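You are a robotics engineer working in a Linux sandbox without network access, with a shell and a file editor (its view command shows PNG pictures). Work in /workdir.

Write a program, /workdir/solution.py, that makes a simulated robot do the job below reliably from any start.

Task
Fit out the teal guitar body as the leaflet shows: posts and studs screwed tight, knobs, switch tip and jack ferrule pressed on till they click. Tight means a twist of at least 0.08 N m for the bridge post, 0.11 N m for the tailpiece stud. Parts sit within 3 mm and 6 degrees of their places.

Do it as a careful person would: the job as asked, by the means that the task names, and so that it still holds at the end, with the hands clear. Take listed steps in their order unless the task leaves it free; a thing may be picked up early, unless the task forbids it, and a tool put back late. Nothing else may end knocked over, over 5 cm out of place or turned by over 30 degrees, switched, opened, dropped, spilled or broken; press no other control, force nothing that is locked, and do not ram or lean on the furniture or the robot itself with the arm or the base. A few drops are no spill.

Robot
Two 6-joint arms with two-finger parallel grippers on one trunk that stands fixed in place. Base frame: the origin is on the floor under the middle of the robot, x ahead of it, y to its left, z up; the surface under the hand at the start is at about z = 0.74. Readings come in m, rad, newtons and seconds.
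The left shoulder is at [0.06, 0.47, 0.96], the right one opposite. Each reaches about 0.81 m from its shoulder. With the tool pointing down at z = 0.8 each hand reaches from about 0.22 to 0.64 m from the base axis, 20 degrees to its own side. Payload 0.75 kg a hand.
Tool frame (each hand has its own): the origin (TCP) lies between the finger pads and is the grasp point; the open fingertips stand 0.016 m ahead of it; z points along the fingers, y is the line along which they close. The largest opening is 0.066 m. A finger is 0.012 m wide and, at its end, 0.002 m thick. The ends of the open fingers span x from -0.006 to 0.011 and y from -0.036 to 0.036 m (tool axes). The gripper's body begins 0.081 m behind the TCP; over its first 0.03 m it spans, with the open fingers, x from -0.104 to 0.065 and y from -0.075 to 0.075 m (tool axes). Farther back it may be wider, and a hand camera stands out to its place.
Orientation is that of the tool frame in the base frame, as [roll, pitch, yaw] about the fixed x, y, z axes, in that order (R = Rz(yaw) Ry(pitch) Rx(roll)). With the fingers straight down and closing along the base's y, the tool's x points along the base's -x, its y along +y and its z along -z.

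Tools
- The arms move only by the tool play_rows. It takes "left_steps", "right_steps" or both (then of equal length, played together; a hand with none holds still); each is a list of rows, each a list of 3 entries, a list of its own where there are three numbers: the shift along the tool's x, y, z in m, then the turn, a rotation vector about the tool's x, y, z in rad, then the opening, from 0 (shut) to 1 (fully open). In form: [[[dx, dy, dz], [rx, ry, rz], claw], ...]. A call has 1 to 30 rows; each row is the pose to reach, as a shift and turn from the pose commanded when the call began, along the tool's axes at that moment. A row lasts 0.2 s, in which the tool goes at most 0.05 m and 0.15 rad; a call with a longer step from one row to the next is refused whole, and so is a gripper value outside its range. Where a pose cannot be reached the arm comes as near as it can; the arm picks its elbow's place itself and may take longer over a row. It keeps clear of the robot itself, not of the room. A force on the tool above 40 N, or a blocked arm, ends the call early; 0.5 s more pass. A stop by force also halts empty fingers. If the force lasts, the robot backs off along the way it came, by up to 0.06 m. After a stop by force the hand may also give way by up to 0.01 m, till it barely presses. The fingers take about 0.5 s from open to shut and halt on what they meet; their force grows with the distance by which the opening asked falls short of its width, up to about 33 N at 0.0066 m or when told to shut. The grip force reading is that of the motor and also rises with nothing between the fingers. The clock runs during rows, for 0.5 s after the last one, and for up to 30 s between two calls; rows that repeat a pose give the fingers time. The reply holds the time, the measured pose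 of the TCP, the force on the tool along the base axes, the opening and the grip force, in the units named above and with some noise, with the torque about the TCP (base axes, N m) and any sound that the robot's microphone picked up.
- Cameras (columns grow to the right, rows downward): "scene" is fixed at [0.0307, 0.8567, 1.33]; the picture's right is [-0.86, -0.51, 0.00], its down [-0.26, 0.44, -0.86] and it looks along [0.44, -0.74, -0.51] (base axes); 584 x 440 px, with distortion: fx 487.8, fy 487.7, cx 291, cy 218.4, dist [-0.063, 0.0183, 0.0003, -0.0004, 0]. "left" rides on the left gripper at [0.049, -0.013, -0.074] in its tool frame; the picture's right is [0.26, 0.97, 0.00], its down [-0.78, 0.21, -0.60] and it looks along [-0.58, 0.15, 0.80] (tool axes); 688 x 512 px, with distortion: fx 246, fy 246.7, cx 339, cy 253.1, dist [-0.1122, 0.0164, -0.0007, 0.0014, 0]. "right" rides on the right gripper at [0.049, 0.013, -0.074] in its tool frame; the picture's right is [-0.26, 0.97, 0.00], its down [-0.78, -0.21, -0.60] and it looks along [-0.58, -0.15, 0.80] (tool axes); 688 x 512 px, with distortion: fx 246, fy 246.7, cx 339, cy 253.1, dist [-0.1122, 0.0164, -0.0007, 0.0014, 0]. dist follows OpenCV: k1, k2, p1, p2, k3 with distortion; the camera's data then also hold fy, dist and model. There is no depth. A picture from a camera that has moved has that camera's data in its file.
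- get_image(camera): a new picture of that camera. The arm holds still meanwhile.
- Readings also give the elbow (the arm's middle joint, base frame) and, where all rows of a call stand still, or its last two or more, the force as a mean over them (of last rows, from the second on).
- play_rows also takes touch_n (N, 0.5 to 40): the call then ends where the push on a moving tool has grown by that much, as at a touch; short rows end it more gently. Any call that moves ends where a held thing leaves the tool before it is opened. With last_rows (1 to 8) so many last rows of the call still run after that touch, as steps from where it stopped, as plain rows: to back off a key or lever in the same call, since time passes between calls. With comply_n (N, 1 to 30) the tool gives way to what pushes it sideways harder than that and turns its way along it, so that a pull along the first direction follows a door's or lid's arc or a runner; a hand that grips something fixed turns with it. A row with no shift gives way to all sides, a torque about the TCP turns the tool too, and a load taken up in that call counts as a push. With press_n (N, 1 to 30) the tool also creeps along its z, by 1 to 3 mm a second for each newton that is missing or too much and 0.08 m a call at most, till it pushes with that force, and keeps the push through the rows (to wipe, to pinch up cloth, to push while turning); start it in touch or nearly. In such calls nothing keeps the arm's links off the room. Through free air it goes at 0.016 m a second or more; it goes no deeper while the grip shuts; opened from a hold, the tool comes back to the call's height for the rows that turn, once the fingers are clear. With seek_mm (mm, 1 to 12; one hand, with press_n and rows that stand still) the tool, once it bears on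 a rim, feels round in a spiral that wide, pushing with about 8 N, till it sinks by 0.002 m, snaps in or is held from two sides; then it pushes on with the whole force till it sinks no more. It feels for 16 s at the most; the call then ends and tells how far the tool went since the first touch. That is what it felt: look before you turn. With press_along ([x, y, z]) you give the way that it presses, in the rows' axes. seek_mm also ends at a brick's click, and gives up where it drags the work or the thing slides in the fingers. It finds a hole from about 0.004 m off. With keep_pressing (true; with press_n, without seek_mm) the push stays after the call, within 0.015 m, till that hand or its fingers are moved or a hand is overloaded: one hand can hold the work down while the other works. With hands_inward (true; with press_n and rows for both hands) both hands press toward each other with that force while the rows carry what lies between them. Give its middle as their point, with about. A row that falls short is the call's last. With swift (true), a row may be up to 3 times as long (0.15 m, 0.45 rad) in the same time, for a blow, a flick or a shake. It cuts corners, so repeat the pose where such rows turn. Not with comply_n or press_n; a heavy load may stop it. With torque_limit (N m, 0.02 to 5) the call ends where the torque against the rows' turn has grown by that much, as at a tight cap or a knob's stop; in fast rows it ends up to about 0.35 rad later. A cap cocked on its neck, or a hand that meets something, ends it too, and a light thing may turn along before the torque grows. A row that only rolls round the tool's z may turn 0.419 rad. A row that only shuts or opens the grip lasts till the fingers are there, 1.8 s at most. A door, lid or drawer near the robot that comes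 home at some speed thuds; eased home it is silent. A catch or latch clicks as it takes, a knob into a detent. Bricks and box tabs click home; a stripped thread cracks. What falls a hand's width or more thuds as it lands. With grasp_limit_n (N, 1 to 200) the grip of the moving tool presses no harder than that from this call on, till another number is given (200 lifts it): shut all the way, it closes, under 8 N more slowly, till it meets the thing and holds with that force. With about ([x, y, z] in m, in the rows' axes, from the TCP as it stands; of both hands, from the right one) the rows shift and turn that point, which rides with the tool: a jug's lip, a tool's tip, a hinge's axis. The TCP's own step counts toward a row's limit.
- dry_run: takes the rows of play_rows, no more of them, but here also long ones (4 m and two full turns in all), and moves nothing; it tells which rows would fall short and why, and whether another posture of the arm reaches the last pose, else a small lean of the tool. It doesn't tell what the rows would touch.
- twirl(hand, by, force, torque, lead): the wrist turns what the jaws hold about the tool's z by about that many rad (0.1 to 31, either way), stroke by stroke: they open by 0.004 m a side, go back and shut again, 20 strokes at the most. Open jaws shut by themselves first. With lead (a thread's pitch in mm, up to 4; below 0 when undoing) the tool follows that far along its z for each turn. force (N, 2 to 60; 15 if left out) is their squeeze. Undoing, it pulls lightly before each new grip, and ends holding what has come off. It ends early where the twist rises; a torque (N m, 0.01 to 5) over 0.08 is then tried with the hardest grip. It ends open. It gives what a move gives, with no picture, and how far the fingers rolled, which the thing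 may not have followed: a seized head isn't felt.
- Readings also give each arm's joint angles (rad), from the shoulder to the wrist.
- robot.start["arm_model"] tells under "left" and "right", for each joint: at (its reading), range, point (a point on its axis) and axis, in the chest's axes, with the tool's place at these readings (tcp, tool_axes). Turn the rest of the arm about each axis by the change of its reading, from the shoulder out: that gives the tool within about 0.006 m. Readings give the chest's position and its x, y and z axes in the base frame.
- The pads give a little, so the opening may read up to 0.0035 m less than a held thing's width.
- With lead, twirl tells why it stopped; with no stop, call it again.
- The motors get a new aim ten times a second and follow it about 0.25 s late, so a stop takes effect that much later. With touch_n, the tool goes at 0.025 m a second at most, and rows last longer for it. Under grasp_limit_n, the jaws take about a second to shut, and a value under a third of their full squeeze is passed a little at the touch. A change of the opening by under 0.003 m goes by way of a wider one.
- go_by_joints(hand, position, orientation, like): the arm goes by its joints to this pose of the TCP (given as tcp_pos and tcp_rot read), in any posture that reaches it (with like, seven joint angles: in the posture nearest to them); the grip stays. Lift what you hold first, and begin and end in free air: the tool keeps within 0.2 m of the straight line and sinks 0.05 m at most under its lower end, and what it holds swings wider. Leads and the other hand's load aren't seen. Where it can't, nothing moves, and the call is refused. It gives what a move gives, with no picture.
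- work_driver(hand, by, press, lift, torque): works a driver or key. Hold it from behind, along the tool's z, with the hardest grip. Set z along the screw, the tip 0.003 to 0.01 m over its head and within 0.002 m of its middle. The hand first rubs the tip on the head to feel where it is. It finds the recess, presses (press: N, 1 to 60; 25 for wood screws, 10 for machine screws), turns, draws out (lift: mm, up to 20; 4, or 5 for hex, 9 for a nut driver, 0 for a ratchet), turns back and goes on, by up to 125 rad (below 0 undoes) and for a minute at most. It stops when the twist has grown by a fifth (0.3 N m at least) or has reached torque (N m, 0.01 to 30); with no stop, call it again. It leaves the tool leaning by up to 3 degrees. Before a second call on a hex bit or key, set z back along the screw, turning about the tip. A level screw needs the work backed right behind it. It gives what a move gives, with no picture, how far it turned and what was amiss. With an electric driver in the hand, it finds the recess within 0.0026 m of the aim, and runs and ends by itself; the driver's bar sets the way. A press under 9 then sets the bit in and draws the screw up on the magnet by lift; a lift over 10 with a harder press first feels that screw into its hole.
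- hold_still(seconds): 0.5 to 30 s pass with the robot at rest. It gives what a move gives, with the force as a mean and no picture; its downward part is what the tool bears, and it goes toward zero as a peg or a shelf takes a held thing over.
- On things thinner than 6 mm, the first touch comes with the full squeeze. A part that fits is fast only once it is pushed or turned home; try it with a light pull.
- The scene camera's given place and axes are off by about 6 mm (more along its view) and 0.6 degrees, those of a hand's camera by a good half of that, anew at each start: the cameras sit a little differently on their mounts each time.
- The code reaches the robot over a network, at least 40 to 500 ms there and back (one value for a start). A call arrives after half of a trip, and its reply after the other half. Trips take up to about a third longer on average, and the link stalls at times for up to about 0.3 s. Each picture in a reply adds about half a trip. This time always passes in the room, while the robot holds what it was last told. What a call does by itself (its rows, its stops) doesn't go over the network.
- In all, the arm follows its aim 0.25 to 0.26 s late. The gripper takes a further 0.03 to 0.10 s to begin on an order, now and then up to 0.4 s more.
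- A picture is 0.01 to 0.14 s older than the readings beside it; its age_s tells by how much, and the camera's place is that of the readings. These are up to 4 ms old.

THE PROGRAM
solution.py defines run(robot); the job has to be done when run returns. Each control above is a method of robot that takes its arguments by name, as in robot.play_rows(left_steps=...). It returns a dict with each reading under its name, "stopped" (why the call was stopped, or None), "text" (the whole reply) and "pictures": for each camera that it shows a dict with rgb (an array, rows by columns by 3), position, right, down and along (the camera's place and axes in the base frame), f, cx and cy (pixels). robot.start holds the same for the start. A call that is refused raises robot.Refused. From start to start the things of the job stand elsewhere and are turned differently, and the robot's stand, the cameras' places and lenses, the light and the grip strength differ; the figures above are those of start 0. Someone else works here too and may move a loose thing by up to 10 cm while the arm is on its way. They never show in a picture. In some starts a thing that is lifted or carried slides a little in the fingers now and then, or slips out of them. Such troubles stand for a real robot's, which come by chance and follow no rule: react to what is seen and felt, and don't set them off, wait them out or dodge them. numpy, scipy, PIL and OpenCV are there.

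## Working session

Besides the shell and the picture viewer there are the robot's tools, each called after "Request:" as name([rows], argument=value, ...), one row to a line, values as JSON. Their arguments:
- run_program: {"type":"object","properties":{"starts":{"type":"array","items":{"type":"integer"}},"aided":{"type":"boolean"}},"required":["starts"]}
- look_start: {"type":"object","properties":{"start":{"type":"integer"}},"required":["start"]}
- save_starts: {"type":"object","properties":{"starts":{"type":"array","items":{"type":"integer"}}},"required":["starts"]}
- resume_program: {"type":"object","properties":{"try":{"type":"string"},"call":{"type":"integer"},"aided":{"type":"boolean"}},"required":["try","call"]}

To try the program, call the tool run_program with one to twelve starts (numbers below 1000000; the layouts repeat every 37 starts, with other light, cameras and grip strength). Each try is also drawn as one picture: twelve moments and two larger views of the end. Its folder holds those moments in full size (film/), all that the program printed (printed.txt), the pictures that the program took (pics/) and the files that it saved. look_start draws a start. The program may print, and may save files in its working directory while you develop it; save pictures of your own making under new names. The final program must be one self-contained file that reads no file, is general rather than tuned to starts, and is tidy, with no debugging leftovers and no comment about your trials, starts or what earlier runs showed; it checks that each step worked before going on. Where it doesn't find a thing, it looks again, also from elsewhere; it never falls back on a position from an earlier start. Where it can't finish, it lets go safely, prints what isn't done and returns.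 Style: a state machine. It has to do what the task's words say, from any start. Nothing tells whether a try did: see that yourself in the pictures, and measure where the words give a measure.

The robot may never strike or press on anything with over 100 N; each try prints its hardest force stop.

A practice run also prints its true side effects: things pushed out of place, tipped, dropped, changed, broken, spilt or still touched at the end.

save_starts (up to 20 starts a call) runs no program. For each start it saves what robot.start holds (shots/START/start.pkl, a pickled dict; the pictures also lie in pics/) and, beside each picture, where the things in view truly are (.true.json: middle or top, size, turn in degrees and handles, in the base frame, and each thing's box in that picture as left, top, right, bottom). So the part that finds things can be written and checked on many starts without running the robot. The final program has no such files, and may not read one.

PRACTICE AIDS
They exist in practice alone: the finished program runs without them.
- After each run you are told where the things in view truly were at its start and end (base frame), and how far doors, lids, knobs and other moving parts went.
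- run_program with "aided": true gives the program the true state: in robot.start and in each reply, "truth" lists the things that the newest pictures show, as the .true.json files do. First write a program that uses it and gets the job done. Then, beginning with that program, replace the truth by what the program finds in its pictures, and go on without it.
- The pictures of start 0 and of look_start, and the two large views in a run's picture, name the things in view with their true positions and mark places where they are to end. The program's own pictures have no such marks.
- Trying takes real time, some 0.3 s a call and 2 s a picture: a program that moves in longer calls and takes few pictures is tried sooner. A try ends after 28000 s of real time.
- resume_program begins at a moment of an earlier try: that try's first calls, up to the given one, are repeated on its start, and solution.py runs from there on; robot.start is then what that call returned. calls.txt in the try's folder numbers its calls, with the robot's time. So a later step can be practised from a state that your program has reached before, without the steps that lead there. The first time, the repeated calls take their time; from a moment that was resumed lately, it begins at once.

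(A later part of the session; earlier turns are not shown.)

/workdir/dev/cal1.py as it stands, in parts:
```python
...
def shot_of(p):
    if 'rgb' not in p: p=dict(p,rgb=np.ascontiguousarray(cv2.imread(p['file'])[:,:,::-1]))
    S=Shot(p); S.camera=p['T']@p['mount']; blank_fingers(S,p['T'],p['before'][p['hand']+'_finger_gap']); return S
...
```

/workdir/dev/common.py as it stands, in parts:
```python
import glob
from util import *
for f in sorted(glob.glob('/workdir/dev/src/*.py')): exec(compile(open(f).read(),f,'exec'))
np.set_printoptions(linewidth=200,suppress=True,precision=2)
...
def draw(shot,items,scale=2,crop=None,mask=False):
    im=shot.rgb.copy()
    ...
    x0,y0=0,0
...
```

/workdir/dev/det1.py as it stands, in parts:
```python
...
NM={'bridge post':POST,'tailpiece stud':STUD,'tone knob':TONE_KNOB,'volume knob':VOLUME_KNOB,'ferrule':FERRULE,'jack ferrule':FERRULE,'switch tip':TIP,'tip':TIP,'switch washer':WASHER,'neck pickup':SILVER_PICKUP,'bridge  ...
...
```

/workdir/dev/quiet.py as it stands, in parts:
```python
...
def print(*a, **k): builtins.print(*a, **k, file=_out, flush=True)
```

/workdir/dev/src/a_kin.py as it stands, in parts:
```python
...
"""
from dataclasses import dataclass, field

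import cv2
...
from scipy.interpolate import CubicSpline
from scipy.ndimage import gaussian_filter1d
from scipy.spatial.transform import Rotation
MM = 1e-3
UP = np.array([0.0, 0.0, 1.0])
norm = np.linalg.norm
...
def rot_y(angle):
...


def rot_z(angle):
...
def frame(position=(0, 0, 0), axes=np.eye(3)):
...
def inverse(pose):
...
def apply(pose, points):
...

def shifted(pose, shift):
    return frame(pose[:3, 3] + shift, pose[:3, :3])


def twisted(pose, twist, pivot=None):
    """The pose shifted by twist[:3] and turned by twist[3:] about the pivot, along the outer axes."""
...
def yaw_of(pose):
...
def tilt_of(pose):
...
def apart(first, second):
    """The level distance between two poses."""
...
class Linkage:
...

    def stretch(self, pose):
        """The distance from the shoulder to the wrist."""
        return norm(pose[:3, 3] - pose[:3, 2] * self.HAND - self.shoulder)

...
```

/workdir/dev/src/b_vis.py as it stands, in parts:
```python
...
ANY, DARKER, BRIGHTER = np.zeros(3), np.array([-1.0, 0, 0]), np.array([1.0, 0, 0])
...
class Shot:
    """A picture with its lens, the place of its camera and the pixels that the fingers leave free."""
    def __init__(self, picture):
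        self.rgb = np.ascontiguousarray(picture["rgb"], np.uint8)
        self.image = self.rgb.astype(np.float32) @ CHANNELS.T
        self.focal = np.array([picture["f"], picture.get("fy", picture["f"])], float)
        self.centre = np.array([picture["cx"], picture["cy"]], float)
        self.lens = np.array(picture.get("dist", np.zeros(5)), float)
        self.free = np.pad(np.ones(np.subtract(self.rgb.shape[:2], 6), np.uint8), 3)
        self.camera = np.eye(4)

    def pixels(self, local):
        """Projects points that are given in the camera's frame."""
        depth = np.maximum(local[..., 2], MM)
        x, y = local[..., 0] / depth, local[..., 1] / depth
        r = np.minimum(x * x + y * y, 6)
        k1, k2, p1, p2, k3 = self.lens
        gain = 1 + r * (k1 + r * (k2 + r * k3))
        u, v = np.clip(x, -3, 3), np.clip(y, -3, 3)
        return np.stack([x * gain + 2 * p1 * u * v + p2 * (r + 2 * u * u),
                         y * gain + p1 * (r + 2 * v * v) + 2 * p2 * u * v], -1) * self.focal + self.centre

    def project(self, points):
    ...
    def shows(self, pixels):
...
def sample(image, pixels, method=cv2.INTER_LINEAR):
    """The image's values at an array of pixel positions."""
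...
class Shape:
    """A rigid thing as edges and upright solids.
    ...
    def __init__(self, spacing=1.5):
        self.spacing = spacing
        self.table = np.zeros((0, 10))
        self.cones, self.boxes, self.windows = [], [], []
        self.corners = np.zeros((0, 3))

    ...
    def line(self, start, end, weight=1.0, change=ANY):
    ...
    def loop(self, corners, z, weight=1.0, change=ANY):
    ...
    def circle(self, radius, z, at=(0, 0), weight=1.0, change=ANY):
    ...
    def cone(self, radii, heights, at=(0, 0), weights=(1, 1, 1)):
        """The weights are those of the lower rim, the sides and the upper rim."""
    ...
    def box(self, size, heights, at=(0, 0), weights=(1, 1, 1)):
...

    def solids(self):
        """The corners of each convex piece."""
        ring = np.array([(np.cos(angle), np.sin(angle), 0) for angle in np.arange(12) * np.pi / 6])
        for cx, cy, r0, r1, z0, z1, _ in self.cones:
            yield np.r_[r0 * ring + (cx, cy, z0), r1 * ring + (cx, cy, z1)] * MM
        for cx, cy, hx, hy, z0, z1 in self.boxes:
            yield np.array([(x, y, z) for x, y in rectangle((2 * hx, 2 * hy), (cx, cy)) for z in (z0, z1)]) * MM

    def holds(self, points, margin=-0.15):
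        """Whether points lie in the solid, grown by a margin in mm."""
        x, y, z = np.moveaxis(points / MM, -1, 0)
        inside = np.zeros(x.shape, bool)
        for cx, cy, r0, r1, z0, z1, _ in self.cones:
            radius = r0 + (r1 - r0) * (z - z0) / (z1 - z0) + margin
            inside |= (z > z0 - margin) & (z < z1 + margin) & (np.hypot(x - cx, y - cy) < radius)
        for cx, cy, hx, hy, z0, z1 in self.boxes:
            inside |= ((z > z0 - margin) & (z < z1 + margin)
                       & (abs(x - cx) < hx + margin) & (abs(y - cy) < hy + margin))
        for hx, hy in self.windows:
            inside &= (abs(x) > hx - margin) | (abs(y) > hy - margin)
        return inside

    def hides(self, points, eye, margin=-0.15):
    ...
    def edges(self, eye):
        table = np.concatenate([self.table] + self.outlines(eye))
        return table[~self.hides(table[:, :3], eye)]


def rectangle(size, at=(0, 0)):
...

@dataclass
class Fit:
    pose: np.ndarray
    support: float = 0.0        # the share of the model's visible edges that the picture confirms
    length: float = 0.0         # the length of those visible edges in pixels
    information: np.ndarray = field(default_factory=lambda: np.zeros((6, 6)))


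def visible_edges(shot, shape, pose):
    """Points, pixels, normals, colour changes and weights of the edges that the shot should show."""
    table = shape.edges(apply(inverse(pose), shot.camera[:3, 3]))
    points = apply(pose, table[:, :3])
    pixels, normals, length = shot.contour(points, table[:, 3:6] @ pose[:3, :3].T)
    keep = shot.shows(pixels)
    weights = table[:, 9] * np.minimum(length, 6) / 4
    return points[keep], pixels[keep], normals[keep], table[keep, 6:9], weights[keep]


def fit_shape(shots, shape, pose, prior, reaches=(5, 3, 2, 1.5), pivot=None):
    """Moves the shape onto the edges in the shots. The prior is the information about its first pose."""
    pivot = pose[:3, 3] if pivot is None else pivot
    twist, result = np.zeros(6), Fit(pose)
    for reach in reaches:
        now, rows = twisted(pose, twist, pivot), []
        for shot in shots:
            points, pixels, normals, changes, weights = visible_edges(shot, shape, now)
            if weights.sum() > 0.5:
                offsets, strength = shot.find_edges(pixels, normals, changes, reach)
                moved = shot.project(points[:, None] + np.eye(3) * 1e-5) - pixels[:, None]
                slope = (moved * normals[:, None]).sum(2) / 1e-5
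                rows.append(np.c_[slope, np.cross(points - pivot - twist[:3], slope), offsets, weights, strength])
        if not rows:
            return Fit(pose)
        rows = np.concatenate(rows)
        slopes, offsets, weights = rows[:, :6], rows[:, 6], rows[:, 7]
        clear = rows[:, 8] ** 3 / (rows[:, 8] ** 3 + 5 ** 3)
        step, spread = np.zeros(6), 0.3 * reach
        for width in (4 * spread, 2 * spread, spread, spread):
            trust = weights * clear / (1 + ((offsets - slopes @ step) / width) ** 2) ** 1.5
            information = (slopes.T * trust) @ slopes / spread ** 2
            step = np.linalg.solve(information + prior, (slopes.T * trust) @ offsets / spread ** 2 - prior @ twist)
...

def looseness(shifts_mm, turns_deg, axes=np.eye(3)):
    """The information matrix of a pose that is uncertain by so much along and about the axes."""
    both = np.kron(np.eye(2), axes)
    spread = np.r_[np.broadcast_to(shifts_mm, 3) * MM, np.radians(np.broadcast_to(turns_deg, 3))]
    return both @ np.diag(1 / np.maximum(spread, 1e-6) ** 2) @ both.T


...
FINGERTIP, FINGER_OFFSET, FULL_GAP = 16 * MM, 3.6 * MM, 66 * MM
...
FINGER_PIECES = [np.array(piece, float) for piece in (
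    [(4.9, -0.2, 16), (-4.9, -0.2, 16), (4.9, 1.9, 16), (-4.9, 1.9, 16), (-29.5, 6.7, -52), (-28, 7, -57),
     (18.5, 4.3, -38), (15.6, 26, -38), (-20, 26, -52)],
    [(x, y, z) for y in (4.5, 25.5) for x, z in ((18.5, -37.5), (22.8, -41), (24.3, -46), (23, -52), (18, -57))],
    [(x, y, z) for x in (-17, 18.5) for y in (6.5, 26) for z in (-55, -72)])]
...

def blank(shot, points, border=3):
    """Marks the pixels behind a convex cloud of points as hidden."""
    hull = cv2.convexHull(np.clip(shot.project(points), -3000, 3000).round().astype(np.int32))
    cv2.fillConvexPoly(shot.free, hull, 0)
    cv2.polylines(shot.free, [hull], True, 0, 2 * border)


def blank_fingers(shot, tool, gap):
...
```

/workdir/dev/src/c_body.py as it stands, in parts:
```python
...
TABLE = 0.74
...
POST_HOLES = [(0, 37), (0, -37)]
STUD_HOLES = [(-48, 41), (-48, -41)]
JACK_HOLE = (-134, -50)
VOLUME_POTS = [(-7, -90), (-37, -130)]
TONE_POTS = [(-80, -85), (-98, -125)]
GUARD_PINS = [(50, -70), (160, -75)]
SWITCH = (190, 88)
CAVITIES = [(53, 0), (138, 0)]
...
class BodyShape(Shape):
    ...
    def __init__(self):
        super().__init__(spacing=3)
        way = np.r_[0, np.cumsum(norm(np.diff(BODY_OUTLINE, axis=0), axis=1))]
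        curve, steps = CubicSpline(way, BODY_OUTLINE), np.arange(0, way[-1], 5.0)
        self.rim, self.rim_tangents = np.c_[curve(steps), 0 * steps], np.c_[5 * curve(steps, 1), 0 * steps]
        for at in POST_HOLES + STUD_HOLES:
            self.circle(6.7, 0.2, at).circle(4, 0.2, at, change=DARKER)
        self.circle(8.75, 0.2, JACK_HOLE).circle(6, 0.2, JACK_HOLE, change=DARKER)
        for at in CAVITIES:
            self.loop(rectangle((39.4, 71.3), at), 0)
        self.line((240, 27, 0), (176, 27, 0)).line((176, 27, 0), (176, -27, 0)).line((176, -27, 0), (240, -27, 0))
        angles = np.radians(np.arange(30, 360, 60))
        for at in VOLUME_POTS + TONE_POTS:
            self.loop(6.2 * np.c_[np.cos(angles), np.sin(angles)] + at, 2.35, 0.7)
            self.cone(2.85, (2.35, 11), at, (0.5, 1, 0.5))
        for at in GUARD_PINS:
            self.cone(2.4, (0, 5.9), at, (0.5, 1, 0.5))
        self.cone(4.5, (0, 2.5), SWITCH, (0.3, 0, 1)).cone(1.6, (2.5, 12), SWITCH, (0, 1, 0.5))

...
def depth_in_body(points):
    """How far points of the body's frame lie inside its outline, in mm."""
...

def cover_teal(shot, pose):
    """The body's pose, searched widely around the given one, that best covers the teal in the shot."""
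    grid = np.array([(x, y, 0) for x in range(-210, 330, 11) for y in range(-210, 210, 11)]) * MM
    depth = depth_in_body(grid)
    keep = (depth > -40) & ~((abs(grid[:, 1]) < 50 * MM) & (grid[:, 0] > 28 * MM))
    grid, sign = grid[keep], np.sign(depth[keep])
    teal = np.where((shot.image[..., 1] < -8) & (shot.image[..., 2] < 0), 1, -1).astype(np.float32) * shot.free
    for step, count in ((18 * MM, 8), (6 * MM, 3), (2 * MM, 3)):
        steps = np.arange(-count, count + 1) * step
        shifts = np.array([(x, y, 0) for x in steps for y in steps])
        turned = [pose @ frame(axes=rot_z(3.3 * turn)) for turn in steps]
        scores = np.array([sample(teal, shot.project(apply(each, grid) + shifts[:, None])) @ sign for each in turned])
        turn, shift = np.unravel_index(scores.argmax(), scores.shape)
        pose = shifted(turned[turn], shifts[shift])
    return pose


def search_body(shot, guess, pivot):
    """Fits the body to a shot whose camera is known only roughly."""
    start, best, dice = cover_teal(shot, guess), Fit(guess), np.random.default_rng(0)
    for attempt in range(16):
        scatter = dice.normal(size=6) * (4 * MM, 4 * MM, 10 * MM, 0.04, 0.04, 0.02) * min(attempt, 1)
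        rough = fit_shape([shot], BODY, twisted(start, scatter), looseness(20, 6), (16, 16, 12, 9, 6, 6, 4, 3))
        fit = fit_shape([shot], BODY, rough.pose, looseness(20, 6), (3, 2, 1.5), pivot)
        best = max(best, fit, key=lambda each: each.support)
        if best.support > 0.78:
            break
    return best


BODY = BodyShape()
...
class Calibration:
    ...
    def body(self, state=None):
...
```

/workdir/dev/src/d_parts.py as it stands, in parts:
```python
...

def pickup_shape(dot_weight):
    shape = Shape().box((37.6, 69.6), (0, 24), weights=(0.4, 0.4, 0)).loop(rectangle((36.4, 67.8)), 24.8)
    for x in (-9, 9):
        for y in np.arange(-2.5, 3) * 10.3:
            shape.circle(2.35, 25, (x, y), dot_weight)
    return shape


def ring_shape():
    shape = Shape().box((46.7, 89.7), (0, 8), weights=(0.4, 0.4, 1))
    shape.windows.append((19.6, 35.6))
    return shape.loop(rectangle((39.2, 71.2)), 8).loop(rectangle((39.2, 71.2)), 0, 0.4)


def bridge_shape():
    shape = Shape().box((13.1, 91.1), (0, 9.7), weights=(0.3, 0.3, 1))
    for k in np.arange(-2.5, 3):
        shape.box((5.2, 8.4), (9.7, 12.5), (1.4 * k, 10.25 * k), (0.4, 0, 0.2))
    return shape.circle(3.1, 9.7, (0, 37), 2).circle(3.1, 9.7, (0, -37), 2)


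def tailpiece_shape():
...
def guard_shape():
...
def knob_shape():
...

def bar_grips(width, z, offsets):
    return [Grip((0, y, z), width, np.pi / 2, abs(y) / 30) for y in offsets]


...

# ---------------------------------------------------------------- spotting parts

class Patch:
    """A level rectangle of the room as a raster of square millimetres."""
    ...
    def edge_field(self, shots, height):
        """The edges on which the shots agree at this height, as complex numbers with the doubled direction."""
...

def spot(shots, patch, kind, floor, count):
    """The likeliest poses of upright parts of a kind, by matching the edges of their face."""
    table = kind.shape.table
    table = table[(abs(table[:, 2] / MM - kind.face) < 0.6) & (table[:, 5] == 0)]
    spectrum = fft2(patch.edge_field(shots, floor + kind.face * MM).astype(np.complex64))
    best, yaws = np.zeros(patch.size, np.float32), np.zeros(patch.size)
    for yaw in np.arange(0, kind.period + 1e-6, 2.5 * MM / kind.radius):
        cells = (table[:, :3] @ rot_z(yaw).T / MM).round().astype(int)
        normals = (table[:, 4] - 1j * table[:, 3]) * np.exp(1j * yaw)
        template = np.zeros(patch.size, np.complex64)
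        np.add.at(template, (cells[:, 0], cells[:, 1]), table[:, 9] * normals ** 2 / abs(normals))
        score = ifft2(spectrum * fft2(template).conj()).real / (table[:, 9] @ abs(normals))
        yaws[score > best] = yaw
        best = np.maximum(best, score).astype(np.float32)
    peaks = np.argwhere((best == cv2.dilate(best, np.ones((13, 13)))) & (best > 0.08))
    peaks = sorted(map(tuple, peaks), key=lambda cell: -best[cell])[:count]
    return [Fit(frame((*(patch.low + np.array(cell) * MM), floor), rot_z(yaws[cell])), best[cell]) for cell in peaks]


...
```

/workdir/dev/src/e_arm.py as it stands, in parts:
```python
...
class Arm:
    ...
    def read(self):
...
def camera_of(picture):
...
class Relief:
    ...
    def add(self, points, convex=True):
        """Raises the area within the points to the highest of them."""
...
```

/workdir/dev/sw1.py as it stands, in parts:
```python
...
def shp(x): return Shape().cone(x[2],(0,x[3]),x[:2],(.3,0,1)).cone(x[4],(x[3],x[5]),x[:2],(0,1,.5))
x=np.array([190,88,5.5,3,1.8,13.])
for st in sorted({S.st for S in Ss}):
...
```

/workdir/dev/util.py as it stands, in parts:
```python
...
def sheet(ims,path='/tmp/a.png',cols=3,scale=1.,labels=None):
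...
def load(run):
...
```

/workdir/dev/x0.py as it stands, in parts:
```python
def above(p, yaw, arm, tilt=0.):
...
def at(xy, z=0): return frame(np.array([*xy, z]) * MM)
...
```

View /tmp/a.png

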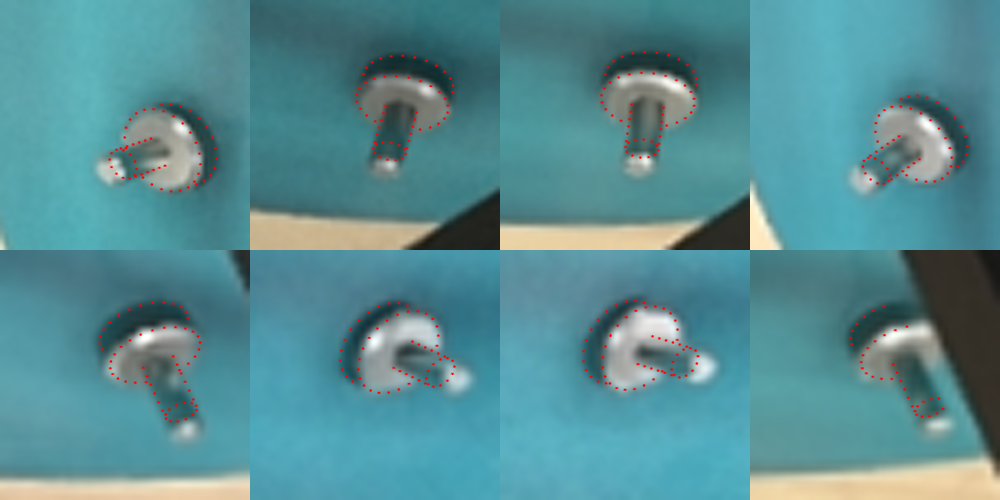

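```bash
cd /workdir/dev; sed -i 's/x=np.array(\[190,88,5.5,3,1.8,13.\])/x=np.array([188,84,5.8,4,2,15.5])/' sw1.py; python3 sw1.py | tail -1
python3 - <<'E'
s=open('src/c_body.py').read()
s=s.replace("SWITCH = (190, 88)","SWITCH = (188, 84)")
s=s.replace("self.cone(4.5, (0, 2.5), SWITCH, (0.3, 0, 1)).cone(1.6, (2.5, 12), SWITCH, (0, 1, 0.5))","self.cone(5.8, (0, 3.9), SWITCH, (0.3, 0, 1)).cone(2, (3.9, 15.5), SWITCH, (0, 1, 0.3))")
a=s.index("def cover_teal"); b=s.index("def search_body")
s=s[:a]+'''def cover(maps, points, signs, pose):
    """The level pose, searched widely around the given one, at which the maps best match the points' signs."""
    for step, count in ((16 * MM, 10), (6 * MM, 3), (2 * MM, 3)):
        steps = np.arange(-count, count + 1) * step
        shifts = np.array([(x, y, 0) for x in steps for y in steps])[:, None]
        turned = [pose @ frame(axes=rot_z(3 * turn)) for turn in steps]
        scores = np.array([sum(sample(values, shot.project(apply(each, points) + shifts)) @ signs
                               for shot, values in maps) for each in turned])
        turn, shift = np.unravel_index(scores.argmax(), scores.shape)
        pose = shifted(turned[turn], shifts[shift, 0])
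    return pose


def cover_teal(shot, pose):
    grid = np.array([(x, y, 0) for x in range(-210, 330, 12) for y in range(-210, 210, 12)]) * MM
    depth = depth_in_body(grid)
    keep = (depth > -40) & ~((abs(grid[:, 1]) < 50 * MM) & (grid[:, 0] > 28 * MM))
    teal = np.where((shot.image[..., 1] < -8) & (shot.image[..., 2] < 0), 1, -1).astype(np.float32) * shot.free
    return cover([(shot, teal)], grid[keep], np.sign(depth[keep]), pose)


def on_leaflet(across, up):
    """A point of the leaning leaflet, from the middle of its lower edge."""
    return np.array([0.5 * up, across, 2 + 0.866 * up]) * MM


def find_leaflet(shots, body):
    """Lays the white margin of the leaflet onto the shots."""
    pairs = [((y, 9), (y, 0), (-12 * MM, 0, 0)) for y in range(-200, 201, 16)]
    pairs += [((side * 203, up), (side * 226, up), 0) for side in (1, -1) for up in range(10, 290, 14)]
    points = np.array([(on_leaflet(*inner), on_leaflet(*outer) + off) for inner, outer, off in pairs]).reshape(-1, 3)
    whiteness = [shot.image[..., 0] - 3 * norm(shot.image[..., 1:], axis=2) for shot in shots]
    maps = [(shot, np.clip(white - 100, -60, 60) * shot.free) for shot, white in zip(shots, whiteness)]
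    return cover(maps, points, np.tile([1, -1], len(pairs)), frame((body[0, 3] + 0.25, body[1, 3], TABLE)))


'''+s[b:]
open('src/c_body.py','w').write(s)
E
cat > lf1.py <<'E'
from det1 import *
ims=[]
for st in TR:
    V=[p for p in A if p['st']==st]; Q=[]
    for h in ('left','right'): Q+=[p for p in V if p['hand']==h and p['tag']=='body'][:1]+[p for p in V if p['hand']==h and p['tag']=='survey'][2:]
    Ss=[shot_of(p) for p in Q]; t=time.time(); P=find_leaflet(Ss,V[0]['body']); print(st,P[:2,3],V[0]['body'][:2,3],np.degrees(yaw_of(P)),time.time()-t)
    sc=pickle.load(open(f'/workdir/shots/{st}/start.pkl','rb'))['pictures']['scene']; C=Shot(sc); C.camera=camera_of(sc)
    o=np.array([on_leaflet(y,u) for y in range(-210,211,10) for u in (0,297)]+[on_leaflet(y,u) for y in (-213,213) for u in range(0,300,10)])
    for S in (C,Ss[0]):
        im=S.rgb.copy()
        for u in S.project(apply(P,o)): cv2.circle(im,tuple(np.clip(u,-999,999).astype(int)),2,(255,0,0),-1)
        ims.append(im[:440,:640])
sheet(ims,cols=4,scale=.6)
E
python3 lf1.py
```

```text
[188.03  84.14   5.77   3.87   1.96  12.42]
1 [0.7  0.11] [0.46 0.08] -8.594366926962351 0.7028748989105225
2 [0.66 0.04] [0.46 0.19] 5.156620156177408 0.7119512557983398
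3 [0.67 0.1 ] [0.46 0.04] 2.7501974166279517 0.6276431083679199
5 [0.68 0.19] [0.47 0.13] -1.375098708313976 0.6667776107788086
6 [0.67 0.09] [0.46 0.07] -2.7501974166279517 0.7900478839874268
8 [ 0.69 -0.03] [0.47 0.02] -0.687549354156988 0.640744686126709
```

View /tmp/a.png

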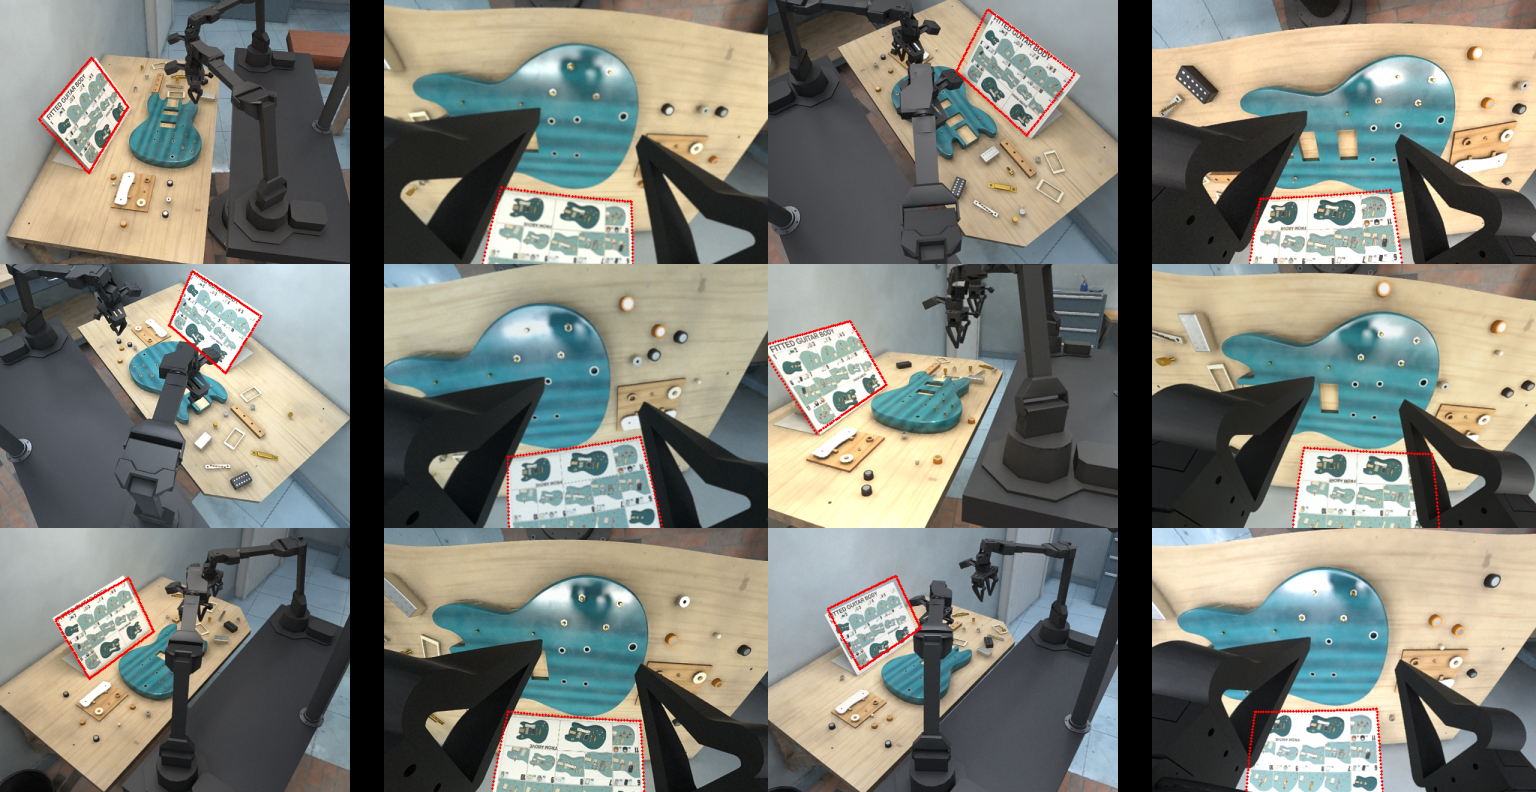

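```bash
cd /workdir/dev; python3 - <<'E'
import re
s=open('src/a_kin.py').read()
a=s.index("    def stretch(self, pose):")
s=s[:a]+'''    def wrist(self, pose):
        """The way from the shoulder to the wrist."""
        return pose[..., :3, 3] - pose[..., :3, 2] * self.HAND - self.shoulder

    def stretch(self, pose):
        return norm(self.wrist(pose), axis=-1)

    def joints(self, pose):
        """The joint angles for a pose or an array of poses."""
        wrist, stretch = self.wrist(pose), self.stretch(pose)
        upper, fore, span = self.UPPER, self.FORE, np.clip(stretch, 0.02, self.UPPER + self.FORE - 1e-5)
        waist = np.arctan2(wrist[..., 1], wrist[..., 0])
        shoulder = (np.arccos(wrist[..., 2] / stretch) - self.BEND
                    - np.arccos((upper ** 2 + span ** 2 - fore ** 2) / (2 * upper * span)))
        elbow = np.pi + self.BEND - np.arccos((upper ** 2 + fore ** 2 - span ** 2) / (2 * upper * fore))
        dip = shoulder + elbow - np.pi / 2
        ahead = np.stack([np.cos(waist) * np.cos(dip), np.sin(waist) * np.cos(dip), -np.sin(dip)], -1)
        across = np.stack([-np.sin(waist), np.cos(waist), 0 * waist], -1)
        m = np.stack([ahead, across, np.cross(ahead, across)], -2) @ pose[..., :3, :3] @ self.TOOL.T
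        return np.stack([waist, shoulder, elbow, np.arctan2(m[..., 1, 0], -m[..., 2, 0]),
                         np.arccos(np.clip(m[..., 0, 0], -1, 1)), np.arctan2(m[..., 0, 1], m[..., 0, 2])], -1)


'''
s=s.replace('''def shifted(pose, shift):''','''def spun(angle):
    return frame(axes=rot_z(angle))


def shifted(pose, shift):''')
s=s.replace("from scipy.ndimage import gaussian_filter1d","from scipy.ndimage import gaussian_filter1d, maximum_filter1d")
s=s.replace("from dataclasses import dataclass, field\n","from copy import copy\nfrom dataclasses import dataclass, field\nfrom enum import Enum, auto\nfrom functools import cached_property\nfrom itertools import product\n")
open('src/a_kin.py','w').write(s)

s=open('src/b_vis.py').read()
s=s.replace('''        self.camera = np.eye(4)

''','''        self.camera = np.eye(4)

    def without(self, clouds, border=3):
        """A copy in which the pixels behind some convex clouds of points count as hidden."""
        shot = copy(self)
        shot.free = self.free.copy()
        for points in clouds:
            hull = cv2.convexHull(np.clip(self.project(points), -3000, 3000).round().astype(np.int32))
            cv2.fillConvexPoly(shot.free, hull, 0)
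            cv2.polylines(shot.free, [hull], True, 0, 2 * border)
        return shot

''')
s=s.replace("self.cones, self.boxes, self.windows = [], [], []","self.cones, self.boxes = [], []")
s=s.replace('''        for hx, hy in self.windows:
            inside &= (abs(x) > hx - margin) | (abs(y) > hy - margin)
''','')
s=s.replace('''    def solids(self):
        """The corners of each convex piece."""''','''    def above(self, z):
        """A copy without the edges below a height."""
        shape = copy(self)
        shape.lowest = z * MM
        return shape

    def solids(self, pose):
        """The corners of each convex piece."""''')
s=s.replace("yield np.r_[r0 * ring + (cx, cy, z0), r1 * ring + (cx, cy, z1)] * MM","yield apply(pose, np.r_[r0 * ring + (cx, cy, z0), r1 * ring + (cx, cy, z1)] * MM)")
s=s.replace("            yield np.array([(x, y, z) for x, y in rectangle((2 * hx, 2 * hy), (cx, cy)) for z in (z0, z1)]) * MM","            yield apply(pose, np.array(list(product((cx - hx, cx + hx), (cy - hy, cy + hy), (z0, z1)))) * MM)")
s=s.replace("        self.spacing = spacing\n","        self.spacing, self.lowest = spacing, -np.inf\n")
s=s.replace("return table[~self.hides(table[:, :3], eye)]","return table[~self.hides(table[:, :3], eye) & (table[:, 2] > self.lowest)]")
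s=s.replace('''def looseness(''','''def search_shape(shots, shape, pose, prior, enough, tries=12, pivot=None):
    """Fits from the given pose and, until the support is enough, from others that the prior allows."""
    best, dice = Fit(pose), np.random.default_rng(0)
    scatter = dice.multivariate_normal(np.zeros(6), np.linalg.inv(prior), tries)
    for twist in np.r_[np.zeros((1, 6)), scatter]:
        fit = fit_shape(shots, shape, twisted(pose, twist, pivot), prior, (6, 4, 2.5, 1.5, 1.5), pivot)
        if fit.support > best.support + 0.02:
            best = fit
        if best.support > enough:
            break
    return best


def looseness(''')
a=s.index("def blank(shot")
s=s[:a]+'''def without_hand(shot, tool, gap):
    shares = np.linspace(0, 1, 9)[:, None, None, None]
    pieces = [apply(tool, (piece * MM + (FINGER_OFFSET, gap / 2, 0)) * (1, side, 1))
              for side in (1, -1) for piece in FINGER_PIECES]
    shot = shot.without([(shares * piece[:, None] + (1 - shares) * piece).reshape(-1, 3) for piece in pieces], 2)
    shot.free[int(0.88 * len(shot.free)):] = 0
    return shot


'''
open('src/b_vis.py','w').write(s)

s=open('src/c_body.py').read()
s=s.replace("((16 * MM, 10), (6 * MM, 3), (2 * MM, 3))","((16 * MM, 14), (6 * MM, 3), (2 * MM, 3))")
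s=s.replace("turned = [pose @ frame(axes=rot_z(3 * turn)) for turn in steps]","turned = [pose @ spun(3 * turn) for turn in steps if abs(turn) < 0.1]")
s=s.replace("cone(2, (3.9, 15.5), SWITCH, (0, 1, 0.3))","cone(2, (3.9, 14.5), SWITCH, (0, 1, 0))")
open('src/c_body.py','w').write(s)

s=open('src/d_parts.py').read()
a=s.index("@dataclass\nclass Grip"); b=s.index("def pickup_shape")
s=s[:a]+'''@dataclass
class Grip:
    """Where the fingertips go on a part (mm), its width there, and the heading of the tool's x."""
    point: tuple
    width: float
    heading: float = 0.0
    cost: float = 0.0
    seats: bool = True          # whether the part can be seated when held so


@dataclass(eq=False)
class Kind:
    name: str
    shape: Shape
    face: float                 # the height in mm of the level edges by which it is spotted
    period: float               # the turn after which it looks the same; 0 for a round part
    grips: list
    support: float              # the share of its edges that a clear sighting confirms
    light: tuple = (0, 9)       # the range of its brightness against its surroundings
    yellow: tuple = (-9, 9)     # the range of its yellowness
    shelf: float = TABLE        # the height on which it is laid out
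    rests: tuple = ()           # the tilts in degrees at which it can lie when it has fallen over

    @cached_property
    def height(self):
        return self.shape.corners[:, 2].max()

    @cached_property
    def radius(self):
        return norm(self.shape.corners[:, :2], axis=1).max()

    @cached_property
    def middle(self):
        return UP * self.height / 2

    @cached_property
    def filling(self):
        """Points all through the solid."""
        corners = self.shape.corners
        points = np.random.default_rng(0).uniform(corners.min(0), corners.max(0), (1500, 3))
        return points[self.shape.holds(points, -0.4)][:250]

    @cached_property
    def turns(self):
        """The turns that leave it as it was."""
        return np.array([spun(angle) for angle in np.arange(0, 2 * np.pi - 1e-6, self.period or np.pi / 12)])

    def resting(self, tilt):
        """Its pose at a tilt, on a floor at zero and with its middle over the origin."""
        axes = rot_y(tilt)
        return frame((-(axes @ self.middle)[0], 0, -(self.shape.corners @ axes[2]).min()), axes)


'''+s[b:]
a=s.index("def ring_shape"); b=s.index("def bridge_shape")
s=s[:a]+'''def ring_shape():
    shape, outside, window = Shape(), rectangle((46.7, 89.7)), rectangle((39.2, 71.2))
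    for side in (1, -1):
        shape.box((3.75, 89.7), (0, 8), (side * 21.475, 0), (0, 0, 0))
        shape.box((46.7, 9.25), (0, 8), (0, side * 40.225), (0, 0, 0))
    for corner in outside:
        shape.line((*corner, 0), (*corner, 8), 0.4)
    return shape.loop(outside, 8).loop(outside, 0, 0.4).loop(window, 8).loop(window, 0, 0.4)


'''+s[b:]
a=s.index("def bar_grips"); b=s.index("# ---------------------------------------------------------------- spotting")
s=s[:a]+'''def post_shape():
    shape = Shape().cone(3.4, (0, 11), weights=(0.2, 0.5, 0)).cone(9.6, (11, 18.6), weights=(0.2, 0.3, 1))
    return shape.cone(2.2, (18.6, 28.8), weights=(0, 0.7, 0.7))


def stud_shape():
    shape = Shape().cone(3.9, (0, 16.8), weights=(0.5, 1, 0))
    return shape.cone(8.4, (16.8, 30.7), weights=(1, 1, 0)).circle(8.1, 31)


def ferrule_shape():
    shape = Shape().cone(5.8, (0, 12), weights=(0.2, 0.3, 0))
    return shape.cone(9.6, (12, 20.2), weights=(0.2, 0.3, 1)).circle(2.8, 20.2, change=DARKER)


def tip_shape():
    shape = Shape().cone((4.3, 5.35), (0, 12), weights=(1, 1, 0)).cone((5.35, 4.6), (12, 15.5), weights=(0, 1, 0.4))
    return shape.cone((4.6, 2.8), (15.5, 17.6), weights=(0, 1, 0.4))


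def washer_shape():
    return Shape().cone(16.7, (0, 1.6), weights=(0.2, 0, 1)).circle(6.4, 1.6)


def rack_shape():
    shape = Shape(spacing=3).box((34, 170), (0, 20), weights=(0.3, 0, 0.4))
    for y in (-66, -22, 22, 66):
        shape.circle(4.2, 20, (0, y), 2, DARKER)
    return shape


def tray_shape():
    """The tray with its holders, in the frame of the pickguard that lies on it."""
    shape = Shape().box((172, 142), (-17, -11), (0, -40)).box((11, 64), (-11, 0), (-36, -2))
    shape.box((11, 64), (-11, 0), (36, -2)).cone(12, (-11, 3), (53, -80))
    return shape.cone(4, (-11, 5), (0, -80)).cone(9, (-11, -1), (-58, -80))


def bar_grips(width, z, offset):
    return [Grip((0, y, z), width, np.pi / 2, abs(y) / 20) for y in (0, -offset, offset)]


SILVERY, GOLDEN = (-9, 0.17), (0.33, 9)
POST = Kind("bridge post", post_shape(), 18.6, 0, [Grip((0, 0, 13), 20)], 0.75, yellow=SILVERY, rests=(61, 90, 126))
STUD = Kind("tailpiece stud", stud_shape(), 31, 0, [Grip((0, 0, 21), 17)], 0.75, yellow=GOLDEN, rests=(90, 150, 180))
FERRULE = Kind("jack ferrule", ferrule_shape(), 20.2, 0, [Grip((0, 0, 14), 20)], 0.75, yellow=SILVERY,
               rests=(72, 90, 180))
TIP = Kind("switch tip", tip_shape(), 15.5, 0, [Grip((0, 0, 6), 10)], 0.55, (0.75, 9), (-9, 0.35), rests=(85,))
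VOLUME_KNOB = Kind("amber knob", knob_shape(), 15, 0, [Grip((0, 0, 4), 24)], 0.75, yellow=GOLDEN, rests=(94, 180))
TONE_KNOB = Kind("black knob", knob_shape(), 15, 0, [Grip((0, 0, 4), 24)], 0.75, (0, 0.6), (-9, 0.25), rests=(94, 180))
WASHER = Kind("switch washer", washer_shape(), 1.6, 0, [Grip((0, 0, -1.3), 33)], 0.8, (0.95, 9), shelf=TABLE + 16 * MM)
GUARD = Kind("pickguard", guard_shape(), 3, 2 * np.pi, [Grip((-12, 4, -0.6), 39, turn) for turn in (0, np.pi)], 0.8,
             shelf=TABLE + 17 * MM)
BLACK_PICKUP = Kind("black pickup", pickup_shape(0.6), 25, np.pi, bar_grips(38, 17.5, 22), 0.65, (0, 0.6))
SILVER_PICKUP = Kind("silver pickup", pickup_shape(0.1), 25, np.pi, bar_grips(38, 17.5, 22), 0.6, (0.7, 9), SILVERY)
RING = Kind("pickup ring", ring_shape(), 8, np.pi,
            bar_grips(47, 2, 30) + [Grip((0, y, 2), 9, 0, 2, False) for y in (-40.3, 40.3)], 0.8, (0.85, 9))
BRIDGE = Kind("bridge", bridge_shape(), 9.7, np.pi, bar_grips(14, 2.5, 24), 0.75, yellow=(-9, 0.3))
TAILPIECE = Kind("tailpiece", tailpiece_shape(), 4.6, np.pi, bar_grips(18, 2.5, 20), 0.65, yellow=GOLDEN)
RACK = Kind("rack", rack_shape(), 20, np.pi, [], 0.7)
TRAY = tray_shape()


class Fixing(Enum):
    LAID = auto()       # it only lies in its place
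    GUIDED = auto()     # it slides into or over something
    PRESSED = auto()
    SCREWED = auto()


@dataclass(eq=False)
class Step:
    """A part's place on the body, and the heights (mm) of its base where it meets its seat and when it is home."""
    kind: Kind
    at: tuple
    entry: float
    home: float
    fixing: Fixing
    torque: float = 0.0

    def seat(self, height=None):
        return frame(np.array([*self.at, self.home if height is None else height]) * MM)


LEAFLET = [
    *(Step(POST, at, 0, -11, Fixing.SCREWED, 0.08) for at in POST_HOLES),
    Step(TAILPIECE, np.mean(STUD_HOLES, 0), 0, 0, Fixing.LAID),
    *(Step(STUD, at, 4.6, -12.2, Fixing.SCREWED, 0.11) for at in STUD_HOLES),
    Step(BRIDGE, np.mean(POST_HOLES, 0), 17.8, 7.6, Fixing.GUIDED),
    Step(BLACK_PICKUP, CAVITIES[0], 0, -15, Fixing.GUIDED),
    Step(SILVER_PICKUP, CAVITIES[1], 0, -15, Fixing.GUIDED),
    *(Step(RING, at, 9.5, 0, Fixing.GUIDED) for at in CAVITIES),
    Step(GUARD, np.mean(GUARD_PINS, 0), 5.9, 0, Fixing.GUIDED),
    Step(FERRULE, JACK_HOLE, 0, -11.5, Fixing.PRESSED),
    Step(WASHER, SWITCH, 3.9, 0, Fixing.GUIDED),
    Step(TIP, SWITCH, 14.5, 4, Fixing.PRESSED),
    *(Step(TONE_KNOB, at, 11.5, 2.3, Fixing.PRESSED) for at in TONE_POTS),
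    *(Step(VOLUME_KNOB, at, 11.5, 2.3, Fixing.PRESSED) for at in VOLUME_POTS),
]


'''+s[b:]
a=s.index("def spot(")
s=s[:a]+'''def spot(shots, patch, kind, floor, tilt, count):
    """The likeliest poses of parts of a kind at a tilt, by matching their edges as seen from above."""
    rest = kind.resting(tilt)
    table = kind.shape.edges(apply(inverse(rest), UP))
    points, tangents, weights = apply(rest, table[:, :3]), table[:, 3:6] @ rest[:3, :3].T, table[:, 9]
    level = np.median(points[:, 2]) if tilt else kind.face * MM
    weights = weights > 0 if tilt else weights * (abs(points[:, 2] - level) < 0.6 * MM)
    spectrum = fft2(patch.edge_field(shots, floor + level).astype(np.complex64))
    best, yaws = np.zeros(patch.size, np.float32), np.zeros(patch.size)
    span = 2 * np.pi if np.sin(tilt) > 0.1 else kind.period
    for yaw in np.arange(0, span + 1e-6, 2.5 * MM / norm(points[:, :2], axis=1).max()):
        cells = (points @ rot_z(yaw).T / MM).round().astype(int)
        normals = (tangents[:, 1] - 1j * tangents[:, 0]) * np.exp(1j * yaw)
        template = np.zeros(patch.size, np.complex64)
        np.add.at(template, (cells[:, 0], cells[:, 1]), weights * normals ** 2 / (abs(normals) + 1e-9))
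        score = ifft2(spectrum * fft2(template).conj()).real / (weights @ abs(normals))
        yaws[score > best] = yaw
        best = np.maximum(best, score).astype(np.float32)
    peaks = np.argwhere((best == cv2.dilate(best, np.ones((13, 13)))) & (best > 0.08))
    peaks = sorted(map(tuple, peaks), key=lambda cell: -best[cell])[:count]
    return [frame((*(patch.low + np.array(cell) * MM), floor), rot_z(yaws[cell])) @ rest for cell in peaks]


def colour_at(shots, points):
    """The median colour of some points over the shots that show them."""
    colours = [sample(shot.image, pixels)[shot.shows(pixels)] for shot in shots for pixels in [shot.project(points)]]
    colours = np.concatenate(colours)
    return np.median(colours, axis=0) + (1, 0, 0) if len(colours) else np.array([1.0, 0, 0])


def colour_misfit(shots, kind, pose):
    """How far the colour at a pose lies outside the ranges of a kind."""
    outer = kind.filling[norm(kind.filling[:, :2], axis=1) > (0 if kind.period else 0.7 * kind.radius)]
    light, _, yellow = colour_at(shots, apply(pose, outer))
    beside = colour_at(shots, pose[:3, 3] + around(kind.radius + 15 * MM))[0]
    return sum(abs(value - np.clip(value, *limits))
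               for value, limits in ((light / beside, kind.light), (yellow / light, kind.yellow)))


def around(radius, count=16):
    angles = np.arange(count) * 2 * np.pi / count
    return radius * np.c_[np.cos(angles), np.sin(angles), 0 * angles]


'''
open('src/d_parts.py','w').write(s)
s=open('common.py').read()
s+='''def blank_fingers(S,T,g): S.free=without_hand(S,T,g).free
'''
open('common.py','w').write(s)
E
cat > det2.py <<'E'
from det1 import *
out={}
for st in TR:
  t0=time.time()
  for h,patch,kinds in (('left',Patch((.22,0),(.82,.72)),(GUARD,WASHER,TONE_KNOB,VOLUME_KNOB,FERRULE,TIP)),('right',Patch((.22,-.66),(.82,0)),(RACK,RING,BLACK_PICKUP,SILVER_PICKUP,BRIDGE,TAILPIECE,POST,STUD))):
    V=[p for p in A if p['st']==st and p['hand']==h and p['tag']=='survey']; B=V[0]['body']
    Ss=[shot_of(p).without([apply(B,BODY.rim*MM)],1) for p in V]
    for k in kinds:
        n=sum(s.kind is k for s in LEAFLET) or 1; F=[]
        for tilt in (0,)+k.rests:
            if tilt and tilt==k.rests[0] and sorted(f[0] for f in F)[-n:][0]>.9: break
            for c in spot(Ss,patch,k,k.shelf,np.radians(tilt),n+(8 if k is TIP else 2)):
                f=fit_shape(Ss,k.shape,c,looseness((3,3,1),(8,8,8) if tilt else (.3,.3,3)),(3,2,1.5),apply(c,k.middle)); m=colour_misfit(Ss,k,f.pose); F.append((f.support/k.support-2*m,m,f))
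        F.sort(key=lambda f:-f[0]); o=[]
        for sc,m,f in F[:n+(3 if len(F)>12 else 1)]:
            t=min(TR[st].values(),key=lambda t:apart(t['pose'],f.pose)); d=apart(t['pose'],f.pose)/MM
            o.append('%s %.2f%s%s'%((NM[t['name']].name.split()[-1][:4]+('T%d'%d if t['tilt']>3 else '')) if d<(8 if t['tilt']<3 else 30) else '-',sc,'(c%.2f)'%m if m else '','@%d'%np.degrees(tilt_of(f.pose)) if tilt_of(f.pose)>.2 else ''))
        Ss=[S.without([c for f in F[:n] for c in k.shape.solids(f[2].pose)],2) for S in Ss]
        if k is WASHER: Ss=[S.without(list(TRAY.solids(G)),2) for S in Ss]
        if k is GUARD: G=F[0][2].pose
        out.setdefault(k.name,[]).append(f'{st}: '+', '.join(o))
  print(round(time.time()-t0),end=' ')
for k in out: print('\n'+k,' | '.join(out[k]),end='')
E
python3 det2.py
```

```text
15 18 18 14 16 16 
pickguard 1: pick 1.12, - 0.44 | 2: pick 1.16, - 0.44 | 3: pick 1.13, - 0.42 | 5: pick 1.09, - 0.26 | 6: pick 1.19, - 0.37 | 8: pick 1.11, - 0.45
switch washer 1: wash 1.15, knob 0.12(c0.11) | 2: wash 1.16, - 0.32(c0.11) | 3: wash 1.18, knob 0.23(c0.06) | 5: wash 1.16, - 0.40(c0.03) | 6: wash 1.19, knob 0.11(c0.12) | 8: wash 1.19, knob 0.07(c0.19)
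black knob 1: knob 1.02, knob 0.99, knob 0.19(c0.48) | 2: knob 1.21, knob 1.11, knob 0.04(c0.56) | 3: knob 0.96(c0.07)@175, knob 0.87(c0.07), knob 0.82(c0.11) | 5: knob 1.19, knob 1.15, knob 0.15(c0.53) | 6: knob 1.19, knob 1.12, knob 0.09(c0.50) | 8: knob 1.13, knob 1.13, knob 0.09(c0.42)
amber knob 1: knob 1.15, knob 0.99, tip 0.12(c0.06) | 2: knob 1.21, knob 1.16, tip 0.23(c0.06) | 3: knob 1.13, knob 1.02, knob 0.26(c0.39) | 5: knob 1.21, knob 1.15, ferr 0.01(c0.21) | 6: knob 1.21, knob 1.10, ferr 0.05(c0.17) | 8: knob 1.13, knob 0.92(c0.00), ferr 0.27(c0.15)
jack ferrule 1: ferr 1.14, - 0.43 | 2: ferr 1.21, - 0.37 | 3: ferr 1.20, knob 0.56 | 5: ferr 1.18, - 0.48 | 6: ferr 1.24, - 0.37 | 8: ferr 1.03, - 0.28
switch tip 1: tip 1.02, - 0.76 | 2: tip 1.27, - 0.92 | 3: tip 0.89, - 0.88, - 0.86@88, - 0.81@86 | 5: tip 1.05, - 0.80 | 6: tip 1.06, - 0.87 | 8: tip 0.92, - 0.86
rack 1: - 1.24, - 0.95 | 2: - 1.22, - 0.95 | 3: - 1.22, - 1.00 | 5: - 1.23, - 0.91 | 6: - 1.14, - 0.86 | 8: - 1.24, - 0.94
pickup ring 1: ring 1.13, ring 1.05, pick 0.31(c0.01) | 2: ring 1.05, ring 1.04, - 0.42 | 3: ring 1.10, ring 1.09, - 0.87 | 5: ring 1.14, ring 1.05, - 0.62 | 6: ring 1.07, ring 1.04, - 0.85 | 8: ring 1.09, ring 1.04, pick 0.39
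black pickup 1: pick 1.06, - 0.78 | 2: pick 0.99, - 0.80 | 3: pick 1.15, - 0.89 | 5: pick 1.15, pick 0.90 | 6: pick 1.11, - 0.87 | 8: pick 0.96, - 0.58(c0.05)
silver pickup 1: pick 1.07, - 0.58 | 2: pick 1.27, - 0.44(c0.07) | 3: pick 0.82, - 0.45(c0.00) | 5: pick 1.16, - 0.36(c0.12) | 6: pick 0.91, - 0.29(c0.20) | 8: pick 1.01, - 0.55(c0.05)
bridge 1: brid 1.11, - 0.73 | 2: brid 1.23, - 0.83 | 3: brid 1.14, - 0.78 | 5: brid 1.18, - 0.75 | 6: brid 1.06, - 0.74 | 8: brid 1.13, - 0.79
tailpiece 1: tail 1.21, - 0.75 | 2: tail 1.11, - 0.79 | 3: tail 1.16, - 0.73 | 5: tail 1.09, - 0.79 | 6: tail 0.98, - 0.45 | 8: tail 1.20, - 0.57
bridge post 1: post 0.99(c0.02), post 0.98, stud -0.28(c0.33) | 2: post 1.03, post 1.02, studT11 -0.40(c0.54) | 3: post 1.06, post 1.04, stud -0.13(c0.31) | 5: post 1.25, post 1.06, stud 0.21(c0.19) | 6: post 0.90, postT10 0.83@126, postT13 0.74@54, - 0.66@95, postT1 0.54 | 8: post 1.10, post 1.09, - 0.48
tailpiece stud 1: stud 1.06, stud 1.01, - 0.24(c0.11) | 2: stud 1.11, studT14 1.07@90, studT7 0.87@175, studT15 0.66, studT6 0.64@158 | 3: stud 1.14, stud 1.09, - 0.03(c0.20) | 5: stud 1.14, stud 1.11, - 0.22(c0.12) | 6: stud 0.93, stud 0.91, - -0.12(c0.20) | 8: stud 1.15, - 0.48@174, - 0.44@156, - 0.18(c0.16)@95, - 0.18(c0.16)@85
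```

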